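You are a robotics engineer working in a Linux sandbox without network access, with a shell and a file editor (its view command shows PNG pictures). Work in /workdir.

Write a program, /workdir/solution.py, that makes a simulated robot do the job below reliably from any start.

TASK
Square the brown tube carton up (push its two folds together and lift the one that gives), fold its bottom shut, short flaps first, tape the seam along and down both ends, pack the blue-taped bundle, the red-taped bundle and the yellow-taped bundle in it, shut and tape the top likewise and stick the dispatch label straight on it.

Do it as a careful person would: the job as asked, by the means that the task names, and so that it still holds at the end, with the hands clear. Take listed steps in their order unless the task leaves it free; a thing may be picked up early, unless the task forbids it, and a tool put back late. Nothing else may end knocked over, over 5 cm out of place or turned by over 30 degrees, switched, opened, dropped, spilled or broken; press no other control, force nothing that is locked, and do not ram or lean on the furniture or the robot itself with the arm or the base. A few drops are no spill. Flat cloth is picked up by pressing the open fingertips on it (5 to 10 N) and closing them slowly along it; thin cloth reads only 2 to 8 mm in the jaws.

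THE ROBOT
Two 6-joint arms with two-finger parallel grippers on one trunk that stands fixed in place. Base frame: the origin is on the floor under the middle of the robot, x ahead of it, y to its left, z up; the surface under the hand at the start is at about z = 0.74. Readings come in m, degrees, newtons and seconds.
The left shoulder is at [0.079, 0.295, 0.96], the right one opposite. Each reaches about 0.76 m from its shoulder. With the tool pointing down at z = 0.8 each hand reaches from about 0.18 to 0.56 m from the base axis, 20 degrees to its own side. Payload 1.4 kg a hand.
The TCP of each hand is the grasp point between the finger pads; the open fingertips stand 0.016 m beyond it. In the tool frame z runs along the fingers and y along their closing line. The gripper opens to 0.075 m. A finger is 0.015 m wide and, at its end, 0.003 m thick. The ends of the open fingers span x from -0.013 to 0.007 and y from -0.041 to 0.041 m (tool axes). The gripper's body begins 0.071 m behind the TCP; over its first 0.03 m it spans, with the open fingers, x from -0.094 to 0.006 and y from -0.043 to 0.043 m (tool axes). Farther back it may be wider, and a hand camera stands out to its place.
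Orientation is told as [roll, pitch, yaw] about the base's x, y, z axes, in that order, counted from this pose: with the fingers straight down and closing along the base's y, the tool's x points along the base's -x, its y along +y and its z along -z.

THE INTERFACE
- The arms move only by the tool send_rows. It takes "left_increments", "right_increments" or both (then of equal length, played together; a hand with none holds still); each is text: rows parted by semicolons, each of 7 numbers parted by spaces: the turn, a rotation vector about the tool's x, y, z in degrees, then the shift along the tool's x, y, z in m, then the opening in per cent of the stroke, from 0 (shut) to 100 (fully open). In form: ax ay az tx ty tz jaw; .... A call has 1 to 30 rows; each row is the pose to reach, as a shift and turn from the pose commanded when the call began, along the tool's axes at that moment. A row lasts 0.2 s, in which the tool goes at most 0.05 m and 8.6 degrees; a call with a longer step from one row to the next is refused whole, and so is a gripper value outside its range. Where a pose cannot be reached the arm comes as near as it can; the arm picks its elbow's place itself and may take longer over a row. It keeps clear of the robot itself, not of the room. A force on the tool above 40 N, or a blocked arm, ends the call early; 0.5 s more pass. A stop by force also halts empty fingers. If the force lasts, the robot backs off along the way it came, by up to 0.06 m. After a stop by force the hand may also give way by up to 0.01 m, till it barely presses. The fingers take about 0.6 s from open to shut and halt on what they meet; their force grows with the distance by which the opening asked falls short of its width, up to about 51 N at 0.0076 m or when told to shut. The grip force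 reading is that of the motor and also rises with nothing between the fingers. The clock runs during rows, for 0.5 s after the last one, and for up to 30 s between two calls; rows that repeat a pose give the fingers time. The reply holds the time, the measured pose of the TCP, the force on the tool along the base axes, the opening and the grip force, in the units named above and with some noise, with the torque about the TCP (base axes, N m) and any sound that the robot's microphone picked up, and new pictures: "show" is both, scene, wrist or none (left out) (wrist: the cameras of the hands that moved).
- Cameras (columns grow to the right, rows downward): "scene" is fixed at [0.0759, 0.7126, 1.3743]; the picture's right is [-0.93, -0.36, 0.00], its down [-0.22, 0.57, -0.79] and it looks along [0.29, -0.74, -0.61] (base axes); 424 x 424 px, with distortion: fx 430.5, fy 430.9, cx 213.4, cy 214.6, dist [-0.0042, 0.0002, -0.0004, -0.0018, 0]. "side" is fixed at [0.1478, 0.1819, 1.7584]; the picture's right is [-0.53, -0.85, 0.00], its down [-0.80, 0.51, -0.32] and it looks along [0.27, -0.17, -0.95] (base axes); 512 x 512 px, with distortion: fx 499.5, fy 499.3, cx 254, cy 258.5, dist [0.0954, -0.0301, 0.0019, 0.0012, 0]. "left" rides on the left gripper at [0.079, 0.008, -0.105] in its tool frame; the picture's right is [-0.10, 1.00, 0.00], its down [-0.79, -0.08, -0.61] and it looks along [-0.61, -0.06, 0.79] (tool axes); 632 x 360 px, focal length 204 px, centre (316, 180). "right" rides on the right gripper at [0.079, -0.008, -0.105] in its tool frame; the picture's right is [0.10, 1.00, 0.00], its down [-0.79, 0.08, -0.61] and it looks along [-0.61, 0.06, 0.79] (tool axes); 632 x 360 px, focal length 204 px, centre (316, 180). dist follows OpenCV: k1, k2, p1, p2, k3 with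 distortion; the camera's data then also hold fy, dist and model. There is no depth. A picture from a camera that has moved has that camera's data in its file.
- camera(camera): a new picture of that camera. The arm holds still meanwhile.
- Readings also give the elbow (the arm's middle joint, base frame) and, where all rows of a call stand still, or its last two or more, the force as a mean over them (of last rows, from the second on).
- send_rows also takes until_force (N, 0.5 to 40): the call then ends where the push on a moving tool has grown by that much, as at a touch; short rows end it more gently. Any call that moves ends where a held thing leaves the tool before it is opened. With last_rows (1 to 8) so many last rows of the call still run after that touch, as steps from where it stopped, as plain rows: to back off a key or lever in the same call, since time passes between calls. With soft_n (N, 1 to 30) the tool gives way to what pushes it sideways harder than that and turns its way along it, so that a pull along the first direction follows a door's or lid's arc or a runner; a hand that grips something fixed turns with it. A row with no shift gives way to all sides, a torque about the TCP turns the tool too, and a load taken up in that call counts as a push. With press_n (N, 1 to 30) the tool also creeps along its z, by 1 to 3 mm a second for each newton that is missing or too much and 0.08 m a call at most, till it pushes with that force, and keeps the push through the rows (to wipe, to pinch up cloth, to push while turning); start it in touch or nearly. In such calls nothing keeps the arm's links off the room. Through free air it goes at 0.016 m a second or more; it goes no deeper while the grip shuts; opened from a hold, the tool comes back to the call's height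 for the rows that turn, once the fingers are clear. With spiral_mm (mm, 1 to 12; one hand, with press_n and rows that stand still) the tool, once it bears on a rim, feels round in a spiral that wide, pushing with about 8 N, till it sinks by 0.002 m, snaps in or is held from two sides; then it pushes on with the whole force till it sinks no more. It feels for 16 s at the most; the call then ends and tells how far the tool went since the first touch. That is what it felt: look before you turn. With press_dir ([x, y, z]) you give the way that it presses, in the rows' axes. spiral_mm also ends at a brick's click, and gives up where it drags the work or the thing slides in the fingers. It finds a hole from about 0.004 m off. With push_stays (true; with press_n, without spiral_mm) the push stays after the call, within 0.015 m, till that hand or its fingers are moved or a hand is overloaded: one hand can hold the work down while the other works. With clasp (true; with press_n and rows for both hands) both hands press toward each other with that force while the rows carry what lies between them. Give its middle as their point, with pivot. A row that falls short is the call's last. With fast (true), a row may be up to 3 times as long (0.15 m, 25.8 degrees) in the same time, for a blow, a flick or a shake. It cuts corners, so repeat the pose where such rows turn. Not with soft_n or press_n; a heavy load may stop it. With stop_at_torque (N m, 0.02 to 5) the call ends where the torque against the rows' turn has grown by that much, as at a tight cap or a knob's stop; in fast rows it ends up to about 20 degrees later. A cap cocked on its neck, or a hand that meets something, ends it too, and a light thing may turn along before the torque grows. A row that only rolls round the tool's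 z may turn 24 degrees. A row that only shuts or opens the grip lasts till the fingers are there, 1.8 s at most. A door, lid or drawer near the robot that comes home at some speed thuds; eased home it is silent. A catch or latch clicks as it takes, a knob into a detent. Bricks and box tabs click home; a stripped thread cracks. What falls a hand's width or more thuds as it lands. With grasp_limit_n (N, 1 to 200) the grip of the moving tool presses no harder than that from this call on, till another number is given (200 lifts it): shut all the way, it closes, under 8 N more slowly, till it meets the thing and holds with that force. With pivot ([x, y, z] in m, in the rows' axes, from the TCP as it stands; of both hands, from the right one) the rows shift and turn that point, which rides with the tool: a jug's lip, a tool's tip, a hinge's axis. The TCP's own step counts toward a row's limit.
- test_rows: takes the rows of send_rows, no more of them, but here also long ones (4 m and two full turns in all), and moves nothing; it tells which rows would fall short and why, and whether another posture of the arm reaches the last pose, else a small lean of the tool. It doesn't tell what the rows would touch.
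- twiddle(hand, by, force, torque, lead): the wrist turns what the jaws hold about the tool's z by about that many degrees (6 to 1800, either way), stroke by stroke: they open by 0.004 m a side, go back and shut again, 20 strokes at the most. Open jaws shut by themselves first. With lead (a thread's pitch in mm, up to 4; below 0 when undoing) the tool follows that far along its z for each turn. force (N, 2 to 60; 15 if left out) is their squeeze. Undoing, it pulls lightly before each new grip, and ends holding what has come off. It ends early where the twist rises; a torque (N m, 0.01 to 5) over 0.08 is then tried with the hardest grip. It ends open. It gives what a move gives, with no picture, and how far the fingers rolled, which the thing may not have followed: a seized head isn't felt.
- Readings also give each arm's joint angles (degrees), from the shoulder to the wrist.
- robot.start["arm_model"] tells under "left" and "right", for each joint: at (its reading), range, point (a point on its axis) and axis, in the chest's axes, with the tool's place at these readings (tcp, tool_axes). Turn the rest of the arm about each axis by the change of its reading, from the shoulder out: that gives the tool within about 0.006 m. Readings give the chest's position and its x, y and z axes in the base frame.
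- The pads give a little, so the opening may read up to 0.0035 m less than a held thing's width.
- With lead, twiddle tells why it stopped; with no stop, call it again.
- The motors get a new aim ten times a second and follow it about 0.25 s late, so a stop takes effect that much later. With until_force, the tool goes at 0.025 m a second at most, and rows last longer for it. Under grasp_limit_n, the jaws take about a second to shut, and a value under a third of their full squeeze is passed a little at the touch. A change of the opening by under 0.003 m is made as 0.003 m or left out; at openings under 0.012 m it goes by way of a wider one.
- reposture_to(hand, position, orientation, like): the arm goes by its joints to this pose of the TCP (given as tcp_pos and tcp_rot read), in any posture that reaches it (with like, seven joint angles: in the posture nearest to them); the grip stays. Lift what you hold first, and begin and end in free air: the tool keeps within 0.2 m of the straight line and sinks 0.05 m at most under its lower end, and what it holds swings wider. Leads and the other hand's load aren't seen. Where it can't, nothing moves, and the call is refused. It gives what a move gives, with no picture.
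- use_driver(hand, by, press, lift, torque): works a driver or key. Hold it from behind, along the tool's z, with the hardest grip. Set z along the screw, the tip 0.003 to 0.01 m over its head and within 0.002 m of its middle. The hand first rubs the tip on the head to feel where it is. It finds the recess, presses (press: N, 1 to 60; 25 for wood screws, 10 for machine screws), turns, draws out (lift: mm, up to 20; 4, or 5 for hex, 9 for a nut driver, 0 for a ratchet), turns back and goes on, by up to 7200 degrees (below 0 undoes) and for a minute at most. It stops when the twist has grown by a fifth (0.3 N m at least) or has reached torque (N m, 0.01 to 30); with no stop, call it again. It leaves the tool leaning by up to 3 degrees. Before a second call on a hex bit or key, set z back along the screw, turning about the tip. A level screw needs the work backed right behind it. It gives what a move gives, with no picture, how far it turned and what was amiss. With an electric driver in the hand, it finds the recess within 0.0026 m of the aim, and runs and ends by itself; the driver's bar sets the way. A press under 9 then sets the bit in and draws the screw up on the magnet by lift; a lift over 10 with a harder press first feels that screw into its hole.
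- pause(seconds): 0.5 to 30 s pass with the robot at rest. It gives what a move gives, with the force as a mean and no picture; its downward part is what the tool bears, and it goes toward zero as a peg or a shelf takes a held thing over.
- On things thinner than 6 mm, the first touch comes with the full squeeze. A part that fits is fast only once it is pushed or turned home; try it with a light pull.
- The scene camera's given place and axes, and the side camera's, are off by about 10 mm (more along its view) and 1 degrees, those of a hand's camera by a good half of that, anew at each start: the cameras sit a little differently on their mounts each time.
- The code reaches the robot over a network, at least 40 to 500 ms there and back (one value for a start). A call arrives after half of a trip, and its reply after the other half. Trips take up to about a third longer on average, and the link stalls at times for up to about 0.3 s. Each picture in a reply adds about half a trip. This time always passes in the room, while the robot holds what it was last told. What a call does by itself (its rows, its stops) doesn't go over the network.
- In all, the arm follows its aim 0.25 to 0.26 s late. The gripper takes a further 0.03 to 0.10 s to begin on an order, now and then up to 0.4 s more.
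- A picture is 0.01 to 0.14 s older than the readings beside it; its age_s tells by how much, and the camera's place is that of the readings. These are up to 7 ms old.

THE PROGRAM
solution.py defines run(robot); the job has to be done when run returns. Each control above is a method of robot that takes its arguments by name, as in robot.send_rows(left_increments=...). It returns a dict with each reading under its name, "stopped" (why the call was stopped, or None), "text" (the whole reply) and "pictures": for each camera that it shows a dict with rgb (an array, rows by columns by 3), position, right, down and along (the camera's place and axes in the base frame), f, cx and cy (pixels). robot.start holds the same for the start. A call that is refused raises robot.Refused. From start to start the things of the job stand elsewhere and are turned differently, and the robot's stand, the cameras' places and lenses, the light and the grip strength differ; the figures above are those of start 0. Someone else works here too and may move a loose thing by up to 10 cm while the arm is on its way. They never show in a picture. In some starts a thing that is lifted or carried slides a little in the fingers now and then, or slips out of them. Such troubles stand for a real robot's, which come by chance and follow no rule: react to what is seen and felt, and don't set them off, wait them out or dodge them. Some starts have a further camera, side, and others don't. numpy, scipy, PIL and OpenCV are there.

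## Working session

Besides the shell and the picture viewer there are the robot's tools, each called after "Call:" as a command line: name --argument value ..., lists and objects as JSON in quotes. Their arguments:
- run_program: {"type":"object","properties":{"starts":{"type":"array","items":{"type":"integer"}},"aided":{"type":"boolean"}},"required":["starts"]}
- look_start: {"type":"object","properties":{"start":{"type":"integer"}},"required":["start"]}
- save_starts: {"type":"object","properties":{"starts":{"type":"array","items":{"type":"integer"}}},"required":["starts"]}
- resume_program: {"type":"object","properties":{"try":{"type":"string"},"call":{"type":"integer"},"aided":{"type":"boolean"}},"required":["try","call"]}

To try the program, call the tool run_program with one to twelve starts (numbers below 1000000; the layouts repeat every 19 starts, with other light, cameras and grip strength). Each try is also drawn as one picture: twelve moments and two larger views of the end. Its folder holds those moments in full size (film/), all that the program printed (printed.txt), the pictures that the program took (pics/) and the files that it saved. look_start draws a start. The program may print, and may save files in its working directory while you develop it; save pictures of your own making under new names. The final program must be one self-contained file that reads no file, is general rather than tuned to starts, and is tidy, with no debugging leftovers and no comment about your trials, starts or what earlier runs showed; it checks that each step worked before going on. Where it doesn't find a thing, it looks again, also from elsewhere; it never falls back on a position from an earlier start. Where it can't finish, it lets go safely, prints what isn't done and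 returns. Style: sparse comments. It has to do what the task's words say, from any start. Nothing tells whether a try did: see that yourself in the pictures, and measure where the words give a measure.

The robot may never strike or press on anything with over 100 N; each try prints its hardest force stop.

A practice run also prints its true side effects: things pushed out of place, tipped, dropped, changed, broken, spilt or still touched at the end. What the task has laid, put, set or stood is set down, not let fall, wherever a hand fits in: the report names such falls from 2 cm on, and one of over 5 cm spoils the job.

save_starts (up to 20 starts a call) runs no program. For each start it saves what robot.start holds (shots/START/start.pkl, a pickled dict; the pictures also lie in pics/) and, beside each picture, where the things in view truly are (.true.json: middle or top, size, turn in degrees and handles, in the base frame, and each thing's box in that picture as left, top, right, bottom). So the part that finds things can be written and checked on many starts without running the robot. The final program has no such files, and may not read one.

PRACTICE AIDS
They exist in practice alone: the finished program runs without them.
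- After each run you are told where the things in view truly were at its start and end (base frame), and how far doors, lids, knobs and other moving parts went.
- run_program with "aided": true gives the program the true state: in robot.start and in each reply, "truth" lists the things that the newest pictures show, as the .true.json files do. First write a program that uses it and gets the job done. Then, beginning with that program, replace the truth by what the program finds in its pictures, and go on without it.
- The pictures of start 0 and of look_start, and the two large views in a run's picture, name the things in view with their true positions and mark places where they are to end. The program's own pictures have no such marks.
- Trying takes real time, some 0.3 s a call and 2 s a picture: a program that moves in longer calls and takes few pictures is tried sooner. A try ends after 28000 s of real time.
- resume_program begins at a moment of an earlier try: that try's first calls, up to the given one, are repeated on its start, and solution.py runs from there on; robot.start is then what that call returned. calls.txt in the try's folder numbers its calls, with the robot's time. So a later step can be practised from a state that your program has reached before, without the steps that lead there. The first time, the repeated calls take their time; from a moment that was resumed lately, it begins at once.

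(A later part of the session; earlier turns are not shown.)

```bash
cd /workdir && wc -l src/*.py
```

```text
   196 src/10_geometry.py
   162 src/20_arm.py
   157 src/30_motion.py
   221 src/40_sight.py
   137 src/50_things.py
   224 src/60_looking.py
   300 src/65_planning.py
   266 src/70_opening.py
   296 src/80_closing.py
   262 src/90_packing.py
    16 src/95_run.py
  2237 total
```

```bash
cd /workdir && cat src/10_geometry.py src/20_arm.py
```

```text
"""Squares a tube carton up, tapes its bottom, packs three bundles, tapes its top and labels it."""
import math
from types import SimpleNamespace

import cv2
import numpy as np
from scipy.sparse.csgraph import shortest_path
from scipy.spatial.transform import Rotation


class Trouble(Exception):
    """A step did not work."""


# ---------------------------------------------------------------- geometry (metres and degrees; all of it takes arrays)

UP = np.array([0.0, 0.0, 1.0])
TABLE = 0.74


def vec(*parts):
    return np.stack(np.broadcast_arrays(*parts), -1).astype(float)


def column(*values):
    """Moments of a motion, laid across the candidates of a search."""
    return np.array(values, float)[:, None]


def norm(v):
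    return np.linalg.norm(v, axis=-1)


def unit(v):
    return v / (norm(v)[..., None] + 1e-12)


def sin(deg):
    return np.sin(np.radians(deg))


def cos(deg):
    return np.cos(np.radians(deg))


def wrap(deg, period=360.0):
    return (deg + period / 2) % period - period / 2


def heading(v):
    return np.degrees(np.arctan2(v[..., 1], v[..., 0]))


def least(*scores):
    """For each candidate, its worst score over all moments."""
    return np.min(np.broadcast_arrays(*[s.min(0) if np.ndim(s) > 1 else s for s in scores]), 0)


def spin(axis, deg):
    R = np.zeros(np.shape(deg) + (3, 3))
    i, j = (axis + 1) % 3, (axis + 2) % 3
    R[..., axis, axis] = 1
    R[..., i, i] = R[..., j, j] = cos(deg)
    R[..., j, i] = sin(deg)
    R[..., i, j] = -R[..., j, i]
    return R


def rx(deg):
    return spin(0, deg)


def ry(deg):
    return spin(1, deg)


def rz(deg):
    return spin(2, deg)


def act(R, v):
    v = np.asarray(v, float)
    return v @ R.T if R.ndim == 2 else np.einsum("...ij,...j->...i", R, v)


def flip(R):
    return np.swapaxes(R, -1, -2)


def rotvec(R):
    return Rotation.from_matrix(np.array(R).reshape(-1, 3, 3)).as_rotvec(degrees=True).reshape(R.shape[:-1])


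def from_rotvec(v):
    return Rotation.from_rotvec(np.array(v, float).reshape(-1, 3), degrees=True).as_matrix().reshape(np.shape(v) + (3,))


class Pose:
    def __init__(self, p=(0, 0, 0), R=np.eye(3)):
        self.p, self.R = np.asarray(p, float), np.asarray(R, float)

    def __matmul__(self, other):
        if isinstance(other, Pose):
            return Pose(self @ other.p, self.R @ other.R)
        return act(self.R, other) + self.p

    def listed(self):
        shape = np.broadcast_shapes(self.p.shape[:-1], self.R.shape[:-2])
        places = np.broadcast_to(self.p, shape + (3,)).reshape(-1, 3)
        return [Pose(p, R) for p, R in zip(places, np.broadcast_to(self.R, shape + (3, 3)).reshape(-1, 3, 3))]

    def inv(self):
        return Pose(-act(flip(self.R), self.p), flip(self.R))

    def moved(self, x=0.0, y=0.0, z=0.0):
        return Pose(self.p + vec(x, y, z), self.R)

    def along(self, x=0.0, y=0.0, z=0.0):
        return Pose(self @ vec(x, y, z), self.R)

    def turned(self, R):
        return Pose(self.p, self.R @ R)

    def blend(self, other, share):
        share = np.asarray(share, float)[..., None]
        return Pose(self.p + share * (other.p - self.p), self.R @ from_rotvec(share * rotvec(flip(self.R) @ other.R)))

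    def gap(self, other):
        return norm(other.p - self.p), norm(rotvec(flip(self.R) @ other.R))

    @property
    def yaw(self):
        return heading(self.R[..., 0])


def spot(x, y, yaw, z=TABLE):
    return Pose(vec(x, y, z), rz(yaw))


def stacked(poses):
    return Pose([pose.p for pose in poses], [pose.R for pose in poses])


def nudge(values):
    return Pose(values[:3], from_rotvec(values[3:6]))


class Box:
    def __init__(self, pose, low, high):
        self.pose, self.half = pose.along(*np.add(low, high) / 2), np.subtract(high, low) / 2

    def distance(self, points):
        """From points, which run along their last axis but one, to the box; negative inside."""
        x, y, z = (points[..., k] - np.float32(self.pose.p[..., k, None]) for k in range(3))
        R, half = np.float32(self.pose.R)[..., None], np.float32(self.half)
        a, b, c = (np.abs(x * R[..., 0, k, :] + y * R[..., 1, k, :] + z * R[..., 2, k, :]) - half[k] for k in range(3))
        outside = np.sqrt(np.maximum(a, 0) ** 2 + np.maximum(b, 0) ** 2 + np.maximum(c, 0) ** 2)
        return outside + np.minimum(np.maximum(np.maximum(a, b), c), 0)

    def points(self, count=(2, 2, 2)):
        grid = vec(*np.meshgrid(*[np.linspace(-h, h, n) if n > 1 else [0] for h, n in zip(self.half, count)])).reshape(-1, 3)
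        return self.pose.p[..., None, :] + grid @ flip(self.pose.R)

    def hit(self, origin, rays):
        """How far each ray gets before it enters the box."""
        start, rays = self.pose.inv() @ origin, rays @ self.pose.R + 1e-9
        a, b = (-self.half - start) / rays, (self.half - start) / rays
        near, far = np.minimum(a, b).max(-1), np.maximum(a, b).min(-1)
        return np.where((near < far) & (near > 0), near, np.inf)


def spans(ranges):
    """A range is (low, wished, high[, weight]) or a fixed value. Gives the free ones' columns, and a way to name values."""
    free = {name: (*r, 4.0)[:4] for name, r in ranges.items() if isinstance(r, tuple)}
    return *np.array(list(free.values()), float).T, lambda values: SimpleNamespace(**{**ranges, **dict(zip(free, values))})


def search(score, enough=25.0, effort=1, **ranges):
    """Values whose scores are all good and that stay near the wished ones."""
    low, wished, high, weight, named = spans(ranges)
    rng = np.random.default_rng(1)
    count = 40 * len(low) * effort
    trials = np.vstack([np.clip(wished, low, high), rng.uniform(low, high, (2 * count, len(low)))])
    kept = np.zeros((0, len(low) + 2))
    for step in range(5 + 2 * effort):
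        scores = np.array([np.broadcast_to(part, len(trials)) for part in score(named(trials.T))])
        worth = np.where(scores > 0, -enough * np.expm1(-2 * np.abs(scores) / enough), 3 * scores).sum(0)
        worth -= (2 * (trials - wished) / (high - low + 1e-9)) ** 2 @ weight
        kept = np.vstack([kept, np.column_stack([trials, scores.min(0), worth])])
        kept = kept[np.argsort(-kept[:, -1])[:count // 10]]
        a, b, c = kept[rng.integers(len(kept), size=(3, count)), :-2]
        noise = rng.normal(size=a.shape) * (high - low) * 0.12 * 0.7 ** step
        trials = np.clip(a + 0.5 * (b - c) + noise * (rng.random(a.shape) < 0.5), low, high)
    best = named(kept[0, :-2])
    best.ease = kept[0, -2]
    return best


# ---------------------------------------------------------------- the arms' build

HANDS = ("left", "right")
OTHER = {"left": "right", "right": "left"}
ROOT = {"left": vec(0.06, 0.3, 0.96), "right": vec(0.06, -0.3, 0.96)}
UPPER, FORE, FORE_BEND = 0.264, math.hypot(0.245, 0.06), math.atan2(0.06, 0.245)
WRIST_LINK, WRIST_TO_TCP = 0.074, vec(0.044, 0, 0.1663)
LOW, HIGH = vec(-148, -88, 2, -88, -88, -118), vec(148, 118, 175, 88, 88, 118)
DOWN = np.diag([-1.0, 1.0, -1.0])
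STROKE = 0.075

# Points of the tool: the fingertips, the fingers' straight edge, the camera's front.
TIP, EDGE, LENS = vec(-0.002, 0, 0.016), vec(0.007, 0, -0.012), vec(0.085, 0, -0.103)

STIFFNESS = np.radians([80, 80, 80, 11, 10, 10])
FRICTION_LAG = vec(0.2, 0.42, 0.1, 0.15, 0.17, 0.18)
LAG_SPREAD = vec(0.25, 0.45, 0.3, 0.3, 0.3, 0.3)
LINK_GIVE = vec(0, 0.03, 0.02, 0.42, 0.45, 0.4)


def aim(yaw, lean=0.0, roll=0.0):
    """Fingers down with the camera behind them, leant toward the heading yaw, then rolled about themselves."""
    return rz(yaw) @ ry(-lean) @ DOWN @ rz(roll)


def with_point(point, place, R):
    """The tool's pose that has one of its points at a place."""
    return Pose(place - act(R, point), R)


def forward(hand, q):
    """The tool's pose, and a point and the axis of each joint."""
    R1 = rz(q[..., 0])
    R3 = R1 @ ry(q[..., 1] + q[..., 2] - 90)
    R4 = R3 @ ry(q[..., 3])
    R = R4 @ rz(q[..., 4]) @ rx(q[..., 5]) @ ry(90)
    shoulder = ROOT[hand] + 0.02 * R1[..., 0]
    elbow = shoulder + UPPER * (R1 @ ry(q[..., 1]))[..., 2]
    knuckle = elbow + R3 @ vec(0.245, 0, 0.06)
    wrist = knuckle + WRIST_LINK * R4[..., 0]
    points = np.stack([shoulder - 0.02 * R1[..., 0], shoulder, elbow, knuckle, wrist, wrist], -2)
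    axes = np.stack([R1[..., 2], R1[..., 1], R1[..., 1], R1[..., 1], R4[..., 2], R[..., 2]], -2)
    return Pose(wrist + R @ WRIST_TO_TCP, R), points, axes


def tool_at(hand, q):
    return forward(hand, q)[0]


def solve(hand, pose):
    """The joint angles for a pose, and the reach that is left."""
    wx, wy, wz = np.moveaxis(pose.p - pose.R @ WRIST_TO_TCP - ROOT[hand], -1, 0)
    q1 = np.arctan2(wy, wx)
    c, s = np.cos(q1), np.sin(q1)
    across = [c * pose.R[..., 1, k] - s * pose.R[..., 0, k] for k in range(3)]
    pitch = np.arctan2(-pose.R[..., 2, 2], c * pose.R[..., 0, 2] + s * pose.R[..., 1, 2])
    r = np.hypot(wx, wy) - 0.02 - WRIST_LINK * np.cos(pitch)
    z = wz + WRIST_LINK * np.sin(pitch)
    d = np.hypot(r, z)
    bend = np.arccos(np.clip((d * d - UPPER ** 2 - FORE ** 2) / (2 * UPPER * FORE), -1, 0.995))
    q2 = np.arctan2(r, z) - np.arctan2(FORE * np.sin(bend), UPPER + FORE * np.cos(bend))
    q3 = bend + FORE_BEND
    q = vec(q1, q2, q3, pitch - q2 - q3 + math.pi / 2, np.arcsin(np.clip(across[2], -1, 1)), np.arctan2(across[0], across[1]))
    return wrap(np.degrees(q)), UPPER + FORE - 0.004 - d


def levers(hand, q, point):
    """The joint torques for a unit force along each base axis at a point of the tool."""
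    tool, points, axes = forward(hand, q)
    return np.cross(axes, (tool @ point)[..., None, :] - points)


def pushing(hand, pose, force, point=TIP):
    """The command under which the soft arm stands at this pose while it pushes with this force."""
    q = solve(hand, pose)[0]
    return tool_at(hand, q + act(levers(hand, q, point), force) / STIFFNESS)


def sag(hand, q):
    """How far the links bend under their own weight, which the readings do not show."""
    tool, points, axes = forward(hand, q)
    middles = (points[..., 1:5, :] + points[..., 2:, :]) / 2
    centres = np.concatenate([middles, (tool @ vec(-0.03, 0, -0.1))[..., None, :]], -2)
    weights = np.triu(np.tile(vec(13.7, 9.8, 4.5, 3.9, 8.8), (6, 1)), -1)
    arms = np.cross(axes[..., None, :], centres[..., None, :, :] - points[..., None, :])[..., 2]
    return -(arms * weights).sum(-1) * LINK_GIVE


# ---------------------------------------------------------------- room to move

FINGER = np.array([(-0.003, 0, 0.009, 0.007), (-0.008, 0.001, -0.008, 0.011), (-0.022, 0.004, -0.026, 0.014),
                   (-0.044, 0.008, -0.045, 0.015), (-0.010, 0.008, -0.050, 0.015), (-0.080, 0.013, -0.058, 0.012)])
HAND = np.array([(x, y, -0.086, 0.016) for x in (-0.079, -0.044, -0.009) for y in (-0.034, 0.034)]
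                + [(-0.044, 0, -0.125, 0.034), (0.04, 0, -0.122, 0.01), (0.087, 0, -0.113, 0.019)])
WRIST = np.array([(0.074, 0, 0, 0.036), (0.08, 0, 0.03, 0.03), (0.071, 0, 0.065, 0.037)])
FOREARM = np.array([(0.248, 0, 0.057, 0.05), (0.2, 0, 0.062, 0.043), (0.15, 0, 0.066, 0.037), (0.1, 0, 0.06, 0.038), (0.032, 0, 0.054, 0.066)])
UPPER_ARM = np.array([(0, 0, 0.26, 0.047), (0, 0, 0.18, 0.058), (0, 0, 0.1, 0.055), (0, 0, 0.03, 0.06)])
FINGERS, GRIPPER = 2 * len(FINGER), 2 * len(FINGER) + len(HAND)
NOTHING = np.zeros((0, 4))
ARM_GAP = 0.008
SWEEP = vec(7, 7, 6, 4.5, 3.5, 2)
TABLE_TOP = Box(Pose(), (-1, -2, TABLE - 1), (2, 2, TABLE))
TRUNK = [Box(Pose(), (-0.06, -0.41, 0.775), (0.18, 0.41, 0.835)), Box(Pose(), (-0.082, -0.035, 0.8), (-0.012, 0.035, 1.8))] + [
    Box(Pose(root), (-0.05, -0.05, -0.13), (0.05, 0.05, 0.04)) for root in ROOT.values()]


class Stance:
    """An arm at some joint angles, as balls that fill its fingers, its hand, what it holds and its links."""

    def __init__(self, hand, q, jaw=0.0, held=NOTHING, reach=1.0):
        self.hand, self.q, self.reach = hand, q, reach
        tool, points, _ = forward(hand, q)
        finger, base = FINGER + vec(0, jaw * STROKE / 200, 0, 0), rz(q[..., 0])
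        links = [(tool.p, tool.R, np.vstack([finger, finger * vec(1, -1, 1, 1), HAND, held])),
                 (points[..., 3, :], base @ ry(q[..., 1:4].sum(-1) - 90), WRIST),
                 (points[..., 2, :], base @ ry(q[..., 1:3].sum(-1) - 90), FOREARM), (points[..., 1, :], base @ ry(q[..., 1]), UPPER_ARM)]
        centres = np.concatenate([p[..., None, :] + balls[:, :3] @ flip(R) for p, R, balls in links], -2)
        self.centres = np.moveaxis(np.ascontiguousarray(np.moveaxis(centres, -1, 0), np.float32), 0, -1)
        self.radii = np.float32(np.concatenate([balls[:, 3] for _, _, balls in links]))

    def gap(self, box, first=0):
        return 1000 * (box.distance(self.centres[..., first:-3, :]) - self.radii[first:-3]).min(-1)

    def apart(self, other):
        a, b = np.ascontiguousarray(self.centres), other.centres
        squares = (a * a).sum(-1)[..., None] + (b * b).sum(-1)[..., None, :] - 2 * a @ np.ascontiguousarray(flip(b))
        gaps = np.sqrt(np.abs(squares)) - (self.radii[:, None] + other.radii)
        return 1000 * (gaps.reshape(*gaps.shape[:-2], -1).min(-1) - ARM_GAP)


def route(clearance, a, b, gap=25.0):
    """Joint angles that lead from a to b clear of everything, or None."""
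    rng = np.random.default_rng(0)
    first, last = clearance(a) - 2, clearance(b) - 2
    far = lambda u, v: norm((u - v) * SWEEP)
    free = lambda q: clearance(q) > np.minimum(gap, np.minimum(first + 0.1 * far(q, a), last + 0.1 * far(q, b)))
    line = lambda u, v: np.linspace(u, v, 2 + int(far(u, v) / 6))
    if free(line(a, b)).all():
        return [a, b]
    for count in (120, 450):
        clouds = ((a, 20), (b, 20), (a, 60), (b, 60), ((a + b) / 2, 110))
        nodes = np.vstack([centre + rng.normal(size=(count, 6)) * size / SWEEP for centre, size in clouds])
        nodes = np.vstack([a, b, nodes[free(nodes)][:900]])
        cost = far(nodes[:, None], nodes) ** 1.3 + 60
        checked = set()
        for _ in range(count):
            before = shortest_path(cost, indices=0, return_predecessors=True)[1]
            way = [1]
            while way[0] > 0:
                way.insert(0, before[way[0]])
            if way[0] < 0:
                break
            edges = set(zip(way, way[1:]))
            blocked = {edge for edge in edges - checked if not free(line(*nodes[list(edge)])).all()}
            if not blocked:
                return list(nodes[way])
            checked |= edges - blocked
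            for i, j in blocked:
                cost[i, j] = cost[j, i] = 0
    return None
```

```bash
cd /workdir && cat src/30_motion.py src/50_things.py
```

```text
# ---------------------------------------------------------------- motion

class Arms:
    """Moves the arms in true coordinates: the joints' offsets are taken off orders and put on readings."""

    def __init__(self, robot):
        self.robot, self.reply = robot, robot.start
        self.offset = {hand: np.zeros(6) for hand in HANDS}
        self.told = {hand: self.reading(hand) for hand in HANDS}
        self.jaw = {hand: min(100.0, 100 * self.width(hand) / STROKE) for hand in HANDS}
        self.held = {hand: NOTHING for hand in HANDS}
        self.load = {hand: (0.0, TIP) for hand in HANDS}
        self.adrift = set(HANDS)
        self.boxes = {"trunk": TRUNK}

    def reading(self, hand):
        R = Rotation.from_euler("xyz", self.reply[hand + "_tcp_rot"], degrees=True).as_matrix()
        return Pose(self.reply[hand + "_tcp_pos"], R @ DOWN)

    def width(self, hand):
        return self.reply[hand + "_width"]

    def true_joints(self, hand, pose):
        q = solve(hand, pose)[0] + self.offset[hand]
        return q + sag(hand, q)

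    def hold(self, hand, grip=Pose(), balls=NOTHING, weight=0.0):
        """Notes what the hand carries: the tool's pose and some balls, both in the thing's axes."""
        self.held[hand] = np.column_stack([grip.inv() @ balls[:, :3], balls[:, 3]])
        self.load[hand] = (weight, grip.inv() @ vec(0, 0, 0.025))

    def give(self, hand, q):
        weight, middle = self.load[hand]
        return act(levers(hand, q, middle), weight * UP) / STIFFNESS

    def orders(self, hand, path):
        """What to command for a path; each joint is aimed a little beyond its goal, to make up for its friction."""
        before, lag = self.true_joints(hand, self.reading(hand)), 0.0
        for q in [solve(hand, pose)[0] for part in path for pose in part.listed()]:
            before, lag = q, np.clip(lag + 6 * (q - before), -1, 1)
            yield tool_at(hand, np.clip(q + lag * FRICTION_LAG + self.give(hand, q) - sag(hand, q) - self.offset[hand], LOW + 0.5, HIGH - 0.5))

    def tool(self, hand):
        return tool_at(hand, self.true_joints(hand, self.reading(hand)))

    def aimed_joints(self, hand):
        q = self.true_joints(hand, self.told[hand])
        return q - self.give(hand, q)

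    def aimed(self, hand):
        return tool_at(hand, self.aimed_joints(hand))

    def felt(self, hand, point=TIP):
        """The force with which that point of the tool pushes, from how far the joints give."""
        q = self.true_joints(hand, self.reading(hand))
        give = (self.aimed_joints(hand) - q) / LAG_SPREAD
        return np.linalg.lstsq(levers(hand, q, point) / (STIFFNESS * LAG_SPREAD)[:, None], give, rcond=None)[0]

    def stance(self, hand, pose=None, jaw=0.0, held=NOTHING):
        if pose is None:
            return Stance(hand, self.true_joints(hand, self.reading(hand)), self.jaw[hand], self.held[hand])
        q, reach = solve(hand, pose)
        return Stance(hand, q, jaw, held, reach)

    def obstacles(self, *without):
        return [box for name, group in self.boxes.items() if name not in without for box in group]

    def ease(self, *stances, beside=None, touch=(), avoid=(), without=()):
        """The least gap in mm, where a degree to a joint's limit counts as three; the fingers may touch some boxes."""
        boxes = self.obstacles("carton", *without)
        scores = [stances[0].apart(other) for other in (*stances[1:], beside) if other]
        for s in stances:
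            q = s.q - self.offset[s.hand]
            scores += [5 + 3 * np.minimum(q - LOW, HIGH - q).min(-1), 4 + 1500 * s.reach]
            scores += [s.gap(box) for box in (*boxes, *avoid)] + [s.gap(box, FINGERS) for box in (TABLE_TOP, *touch)]
        return least(*scores)

    def send(self, rows, **options):
        count = len(next(iter(rows.values())))
        for first in range(0, count, 30):
            parts, texts = {hand: todo[first:first + 30] for hand, todo in rows.items()}, {}
            for hand, part in parts.items():
                steps = self.told[hand].inv() @ stacked([pose for pose, _ in part])
                texts[hand + "_increments"] = ";".join("%.3f %.3f %.3f %.5f %.5f %.5f %.1f" % (*turn, *shift, jaw)
                                                       for turn, shift, (_, jaw) in zip(rotvec(steps.R), steps.p, part))
            self.reply = self.robot.send_rows(**texts, **options)
            for hand, part in parts.items():
                self.told[hand], self.jaw[hand] = part[-1]
            if self.reply["stopped"] or "out of reach" in self.reply["text"]:
                self.told.update({hand: self.reading(hand) for hand in rows})
                self.adrift.update(rows)
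                raise Trouble("a move was cut short (%s)" % (self.reply["stopped"] or "out of reach"))

    def move(self, speed=0.1, turn=30.0, jaw=None, **paths):
        """The hands pass their poses in step."""
        paths = {hand: [self.told[hand], *self.orders(hand, path if isinstance(path, list) else [path])] for hand, path in paths.items()}
        rows = {hand: [] for hand in paths}
        for k in range(1, max(map(len, paths.values()))):
            legs = {hand: (path[min(k, len(path)) - 1], path[min(k, len(path) - 1)]) for hand, path in paths.items()}
            far, turned = np.max([a.gap(b) for a, b in legs.values()], 0)
            count = max(1, math.ceil(5 * max(far / speed, turned / turn)))
            for hand, (a, b) in legs.items():
                opening = (jaw or {}).get(hand, self.jaw[hand])
                rows[hand] += [(pose, opening) for pose in a.blend(b, np.arange(1, count + 1) / count).listed()]
        self.send(rows)

    def grip(self, hand, jaw, force=200):
        if jaw != self.jaw[hand]:
            self.send({hand: [(self.told[hand], jaw)]}, grasp_limit_n=force)

    def exact(self, tolerance=0.0012, speed=0.05, **poses):
        """Brings the tools closely to their poses in free air."""
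        for _ in range(3):
            if poses:
                self.move(speed, **poses)
            poses = {hand: pose for hand, pose in poses.items() if (np.abs(self.tool(hand).p - pose.p) > tolerance).any()}

    def feel_table(self, **poses):
        """Presses fingertips lightly on the table. Gives for each hand how much higher than reckoned it meets it."""
        self.move(0.05, **{hand: [pose.moved(z=0.008), pushing(hand, pose, -3 * UP)] for hand, pose in poses.items()})
        errors = {hand: (self.tool(hand) @ TIP - pose @ TIP)[2] for hand, pose in poses.items()}
        return {hand: error if error > -0.007 else 0.0 for hand, error in errors.items()}

    def anchor(self, hand):
        """After a stop the commanded pose is known only roughly; an absolute order settles it."""
        try:
            self.reply = self.robot.reposture_to(hand=hand, position=list(self.reply[hand + "_tcp_pos"]),
                                                 orientation=list(self.reply[hand + "_tcp_rot"]),
                                                 like=list(self.reply[hand + "_joint angles"]))
            self.adrift.discard(hand)
        except self.robot.Refused:
            pass

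    def go(self, hand, goal, speed=0.24, without=()):
        """Travels to a pose round whatever is in the way."""
        if hand in self.adrift:
            self.told[hand] = self.reading(hand)
            self.anchor(hand)
        other = self.stance(OTHER[hand])
        boxes = [TABLE_TOP, *self.obstacles(*without)]

        def clearance(q):
            s, read = Stance(hand, q, self.jaw[hand], self.held[hand]), q - self.offset[hand]
            return np.min([6 * np.minimum(read - LOW, HIGH - read).min(-1), s.apart(other)] + [s.gap(box) for box in boxes], 0)

        way = route(clearance, self.stance(hand).q, solve(hand, goal)[0])
        if way is None:
            raise Trouble("no way for the %s hand" % hand)
        poses, speed = [], min(speed, 0.15) if self.load[hand][0] else speed
        for a, b in zip(way, way[1:]):
            fine = np.linspace(a, b, 21)
            far, turned = 20 * np.max(tool_at(hand, fine[:-1]).gap(tool_at(hand, fine[1:])), 1)
            count = max(1, math.ceil(max(far / 0.19, turned / 33) / speed))
            poses += [tool_at(hand, np.linspace(a, b, count + 1)[1:]), tool_at(hand, b)]
        self.move(0.245, 42, **{hand: poses[:-1]})


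# ---------------------------------------------------------------- the things

CARD = 0.0036
LENGTH, WIDTH, DEPTH = 0.24, 0.16, 0.101
HALF = ((LENGTH + CARD) / 2, (WIDTH + CARD) / 2)
SPAN = (WIDTH / 2, LENGTH / 2) * 2
FLAP, SLOT = 0.08, 0.004

# The carton's x points to the robot's left or toward the robot, so the flaps are the left, near, right and far one.
OPEN, TRAPPED, FOLDED, SHUT = (0, 0, 0, 0), (85, 0, 85, 40), (85, 42, 85, 42), (90, 90, 90, 90)
FLAP_STAGES = (OPEN, (0, 0, 50, 0), (50, 0, 50, 0), TRAPPED, FOLDED, SHUT)


class Carton:
    """Stands at a spot, its lower end open or sealed. The frame is in the middle of the upper mouth, x along the seam.

    Sides count round from +x, so 0 and 2 are the short ones."""

    def __init__(self, at, corner=90.0, flaps=OPEN, sealed=False):
        self.at, self.corner, self.flaps, self.sealed = at, corner, tuple(flaps), sealed
        self.height = DEPTH + 0.001 + (CARD if sealed else FLAP)
        self.frame = self.mouth()

    def mouth(self):
        return self.at.along(z=self.height)

    def but(self, **changes):
        return type(self)(**{"at": self.at, "corner": self.corner, "flaps": self.flaps, "sealed": self.sealed, **changes})

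    def reversed(self):
        return self.but(at=self.at.turned(rz(180)), flaps=self.flaps[2:] + self.flaps[:2])

    def wall(self, k):
        """The middle of a wall's upper edge: x outward, y along the edge."""
        slant = vec(cos(self.corner), sin(self.corner), 0)
        middle, facing = (vec(LENGTH / 2, 0, 0), self.corner - 90) if k % 2 == 0 else (WIDTH / 2 * slant, 90)
        return self.frame @ (Pose(R=rz(180 * (k // 2))) @ Pose(middle, rz(facing)).along(CARD / 2))

    def flap(self, k, angle):
        """A flap's axes: x out of its outer face, z from its hinge to its edge."""
        return self.wall(k).along(z=-CARD * (k % 2 == 0)).turned(ry(-np.asarray(angle)))

    def shapes(self):
        solids = []
        for k, half in enumerate(SPAN):
            lower = self.wall(k).along(z=-DEPTH + CARD * (k % 2 == 0)).turned(rx(180) @ ry(-90 * self.sealed))
            solids.append(slab(self.wall(k), (-CARD / 2, -half, -DEPTH), (CARD / 2, half, 0)))
            solids += [slab(pose, (-CARD / 2, SLOT - half, 0), (CARD / 2, half - SLOT, FLAP)) for pose in (self.flap(k, self.flaps[k]), lower)]
        return [("card", solids)]

    def walls(self):
        return [Box(self.wall(k), (-CARD / 2, -half, -self.height), (CARD / 2, half, 0)) for k, half in enumerate(SPAN)]

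    def leaf(self, k, angle=None):
        flap = self.flap(k, self.flaps[k] if angle is None else angle)
        return Box(flap, (-CARD / 2, SLOT - SPAN[k], 0), (CARD / 2, SPAN[k] - SLOT, FLAP))

    def boxes(self):
        return self.walls() + [self.leaf(k) for k in range(4)]

    def bulk(self, above=0.0):
        return Box(self.frame, (-HALF[0] - CARD / 2, -HALF[1] - CARD / 2, -self.height), (HALF[0] + CARD / 2, HALF[1] + CARD / 2, above))


class Lying(Carton):
    """On a long wall, with the spot under the middle of it: x toward the fold that rises, y away from the mouth."""

    def mouth(self):
        return self.at @ Pose(vec(WIDTH / 2 * cos(self.corner), -DEPTH / 2, CARD + WIDTH / 2 * sin(self.corner)), rx(90))


def row(colour, z, xs, ys, weight=1.0):
    return [(colour, x, y, z, weight) for x in np.atleast_1d(xs) for y in np.atleast_1d(ys)]


def ring(colour, z, x, y, radius, count):
    return [(colour, x + radius * cos(a), y + radius * sin(a), z, 1.0) for a in np.arange(count) * 360 / count]


FLAT = SimpleNamespace(
    name="carton", yaws=np.arange(-165, -14, 3), least=0.45,
    probes=row("card", 0.008, np.linspace(-0.105, 0.265, 7), (-0.112, 0, 0.112)) + row("card", 0.008, (-0.105, 0.265), (-0.055, 0.055))
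    + row("card", 0.008, np.linspace(-0.1, 0.26, 6), (-0.15, 0.15), -1) + row("card", 0.008, (-0.14, 0.3), (-0.1, -0.03, 0.03, 0.1), -1),
    shapes=lambda at: Lying(at, 2).shapes(),
    boxes=lambda at: [Box(at, (-0.124, -0.131, 0), (0.284, 0.131, 0.013))])

BAND, BUNDLE_HALF = 0.062, vec(0.11, 0.019, 0.0175)


def bundle(colour):
    return SimpleNamespace(
        name=colour + " bundle", colour=colour, yaws=np.arange(-90, 90, 5), least=0.45, share=0.25,
        hand="left", jaw=80, squeeze=25, widths=(0.029, 0.047), weight=4.0,
        balls=np.array([(x, 0, BUNDLE_HALF[2], 0.02) for x in np.linspace(-0.095, 0.095, 7)]),
        probes=row(colour, 0.025, (-BAND - 0.005, -BAND + 0.005, BAND - 0.005, BAND + 0.005), (-0.006, 0.006))
        + row(colour, 0.025, (-0.1, -0.02, 0.02, 0.1), 0, -1),
        shapes=lambda at: [(colour, [drum(at @ Pose((x, 0, 0.017), ry(90)), 0.019, -0.012, 0.012, 12) for x in (-BAND, BAND)])],
        boxes=lambda at: [Box(at.along(z=BUNDLE_HALF[2]), -BUNDLE_HALF, BUNDLE_HALF)])


BUNDLES = [bundle(colour) for colour in ("blue", "red", "yellow")]

# The tape gun lies on its side, its nose toward +x.
ROLL, ROLLER, GUN_MIDDLE = vec(0.034, 0.01, 0), vec(0.145, -0.046, 0), 0.029
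GUN = SimpleNamespace(
    name="tape gun", yaws=np.arange(-180, 180, 5), least=0.4, share=0.55,
    hand="right", jaw=70, squeeze=200, widths=(0.017, 0.026), weight=4.9,
    balls=np.array([(x, -0.017, GUN_MIDDLE, 0.02) for x in (-0.138, -0.105)] + [(0.1, -0.025, GUN_MIDDLE, 0.031), (0.14, -0.043, GUN_MIDDLE, 0.028)]
                   + [(0.028 + 0.03 * cos(a), 0.007 + 0.03 * sin(a), GUN_MIDDLE, 0.03) for a in range(0, 360, 72)]),
    probes=ring("orange", 0.053, *ROLL[:2], 0.045, 8) + ring("blue", 0.053, *ROLL[:2], 0.024, 4)
    + row("blue", 0.035, np.linspace(-0.14, -0.05, 6), -0.017) + row("blue", 0.035, (-0.12, -0.07), (-0.055, 0.02), -1),
    shapes=lambda at: [("orange", [drum(at.along(*ROLL), 0.053, 0.004, 0.052)]),
                       ("blue", [drum(at.along(*ROLL), 0.036, 0.051, 0.052)]),
                       ("blue", [slab(at, (-0.1535, -0.027, 0.014), (-0.028, -0.007, 0.044))])],
    boxes=lambda at: [Box(at, (-0.155, -0.03, 0), (-0.03, -0.004, 0.048)), Box(at, (-0.035, -0.055, 0), (0.09, 0.064, 0.058)),
                      Box(at, (0.09, -0.063, 0), (0.157, -0.01, 0.056))])

# The label lies on its feeder and overhangs it toward -x.
LABEL_HALF, LABEL_HEIGHT = (0.057, 0.038), 0.0752
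LABEL = SimpleNamespace(
    name="label", yaws=np.arange(-60, 91, 5), least=0.35, share=0.55,
    probes=row("white", LABEL_HEIGHT, (-0.048, -0.015, 0.015, 0.048), (-0.03, 0.03))
    + row("white", LABEL_HEIGHT, (-0.04, 0, 0.04), (-0.05, 0.05), -1) + row("white", LABEL_HEIGHT, (-0.07, 0.07), (-0.02, 0.02), -1),
    shapes=lambda at: [("white", [slab(at, (-LABEL_HALF[0], -LABEL_HALF[1], LABEL_HEIGHT), (*LABEL_HALF, LABEL_HEIGHT + 0.0001))])],
    boxes=lambda at: [Box(at, (-0.036, -0.06, 0), (0.086, 0.06, 0.076)), Box(at, (-0.057, -0.038, 0.072), (0, 0.038, 0.078))])

# The leaflet leans back toward +x from the middle of its foot.
LEANING = 27.0
LEAFLET = SimpleNamespace(
    name="leaflet", yaws=np.arange(-30, 76, 3), least=0.3,
    probes=[probe for z in (0.02, 0.12, 0.24) for x in [z * sin(LEANING) / cos(LEANING)] for probe in
            row("white", z, x, np.linspace(-0.195, 0.195, 7)) + row("white", z, x, (-0.235, 0.235), -1)]
    + row("white", 0.02, -0.035, np.linspace(-0.195, 0.195, 7), -1),
    shapes=lambda at: [("white", [slab(at.turned(ry(LEANING)), (0, -0.21, 0), (0.0001, 0.21, 0.297))])],
    boxes=lambda at: [Box(at.turned(ry(LEANING)), (0, -0.21, -0.05), (0.25, 0.21, 0.297))])
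```

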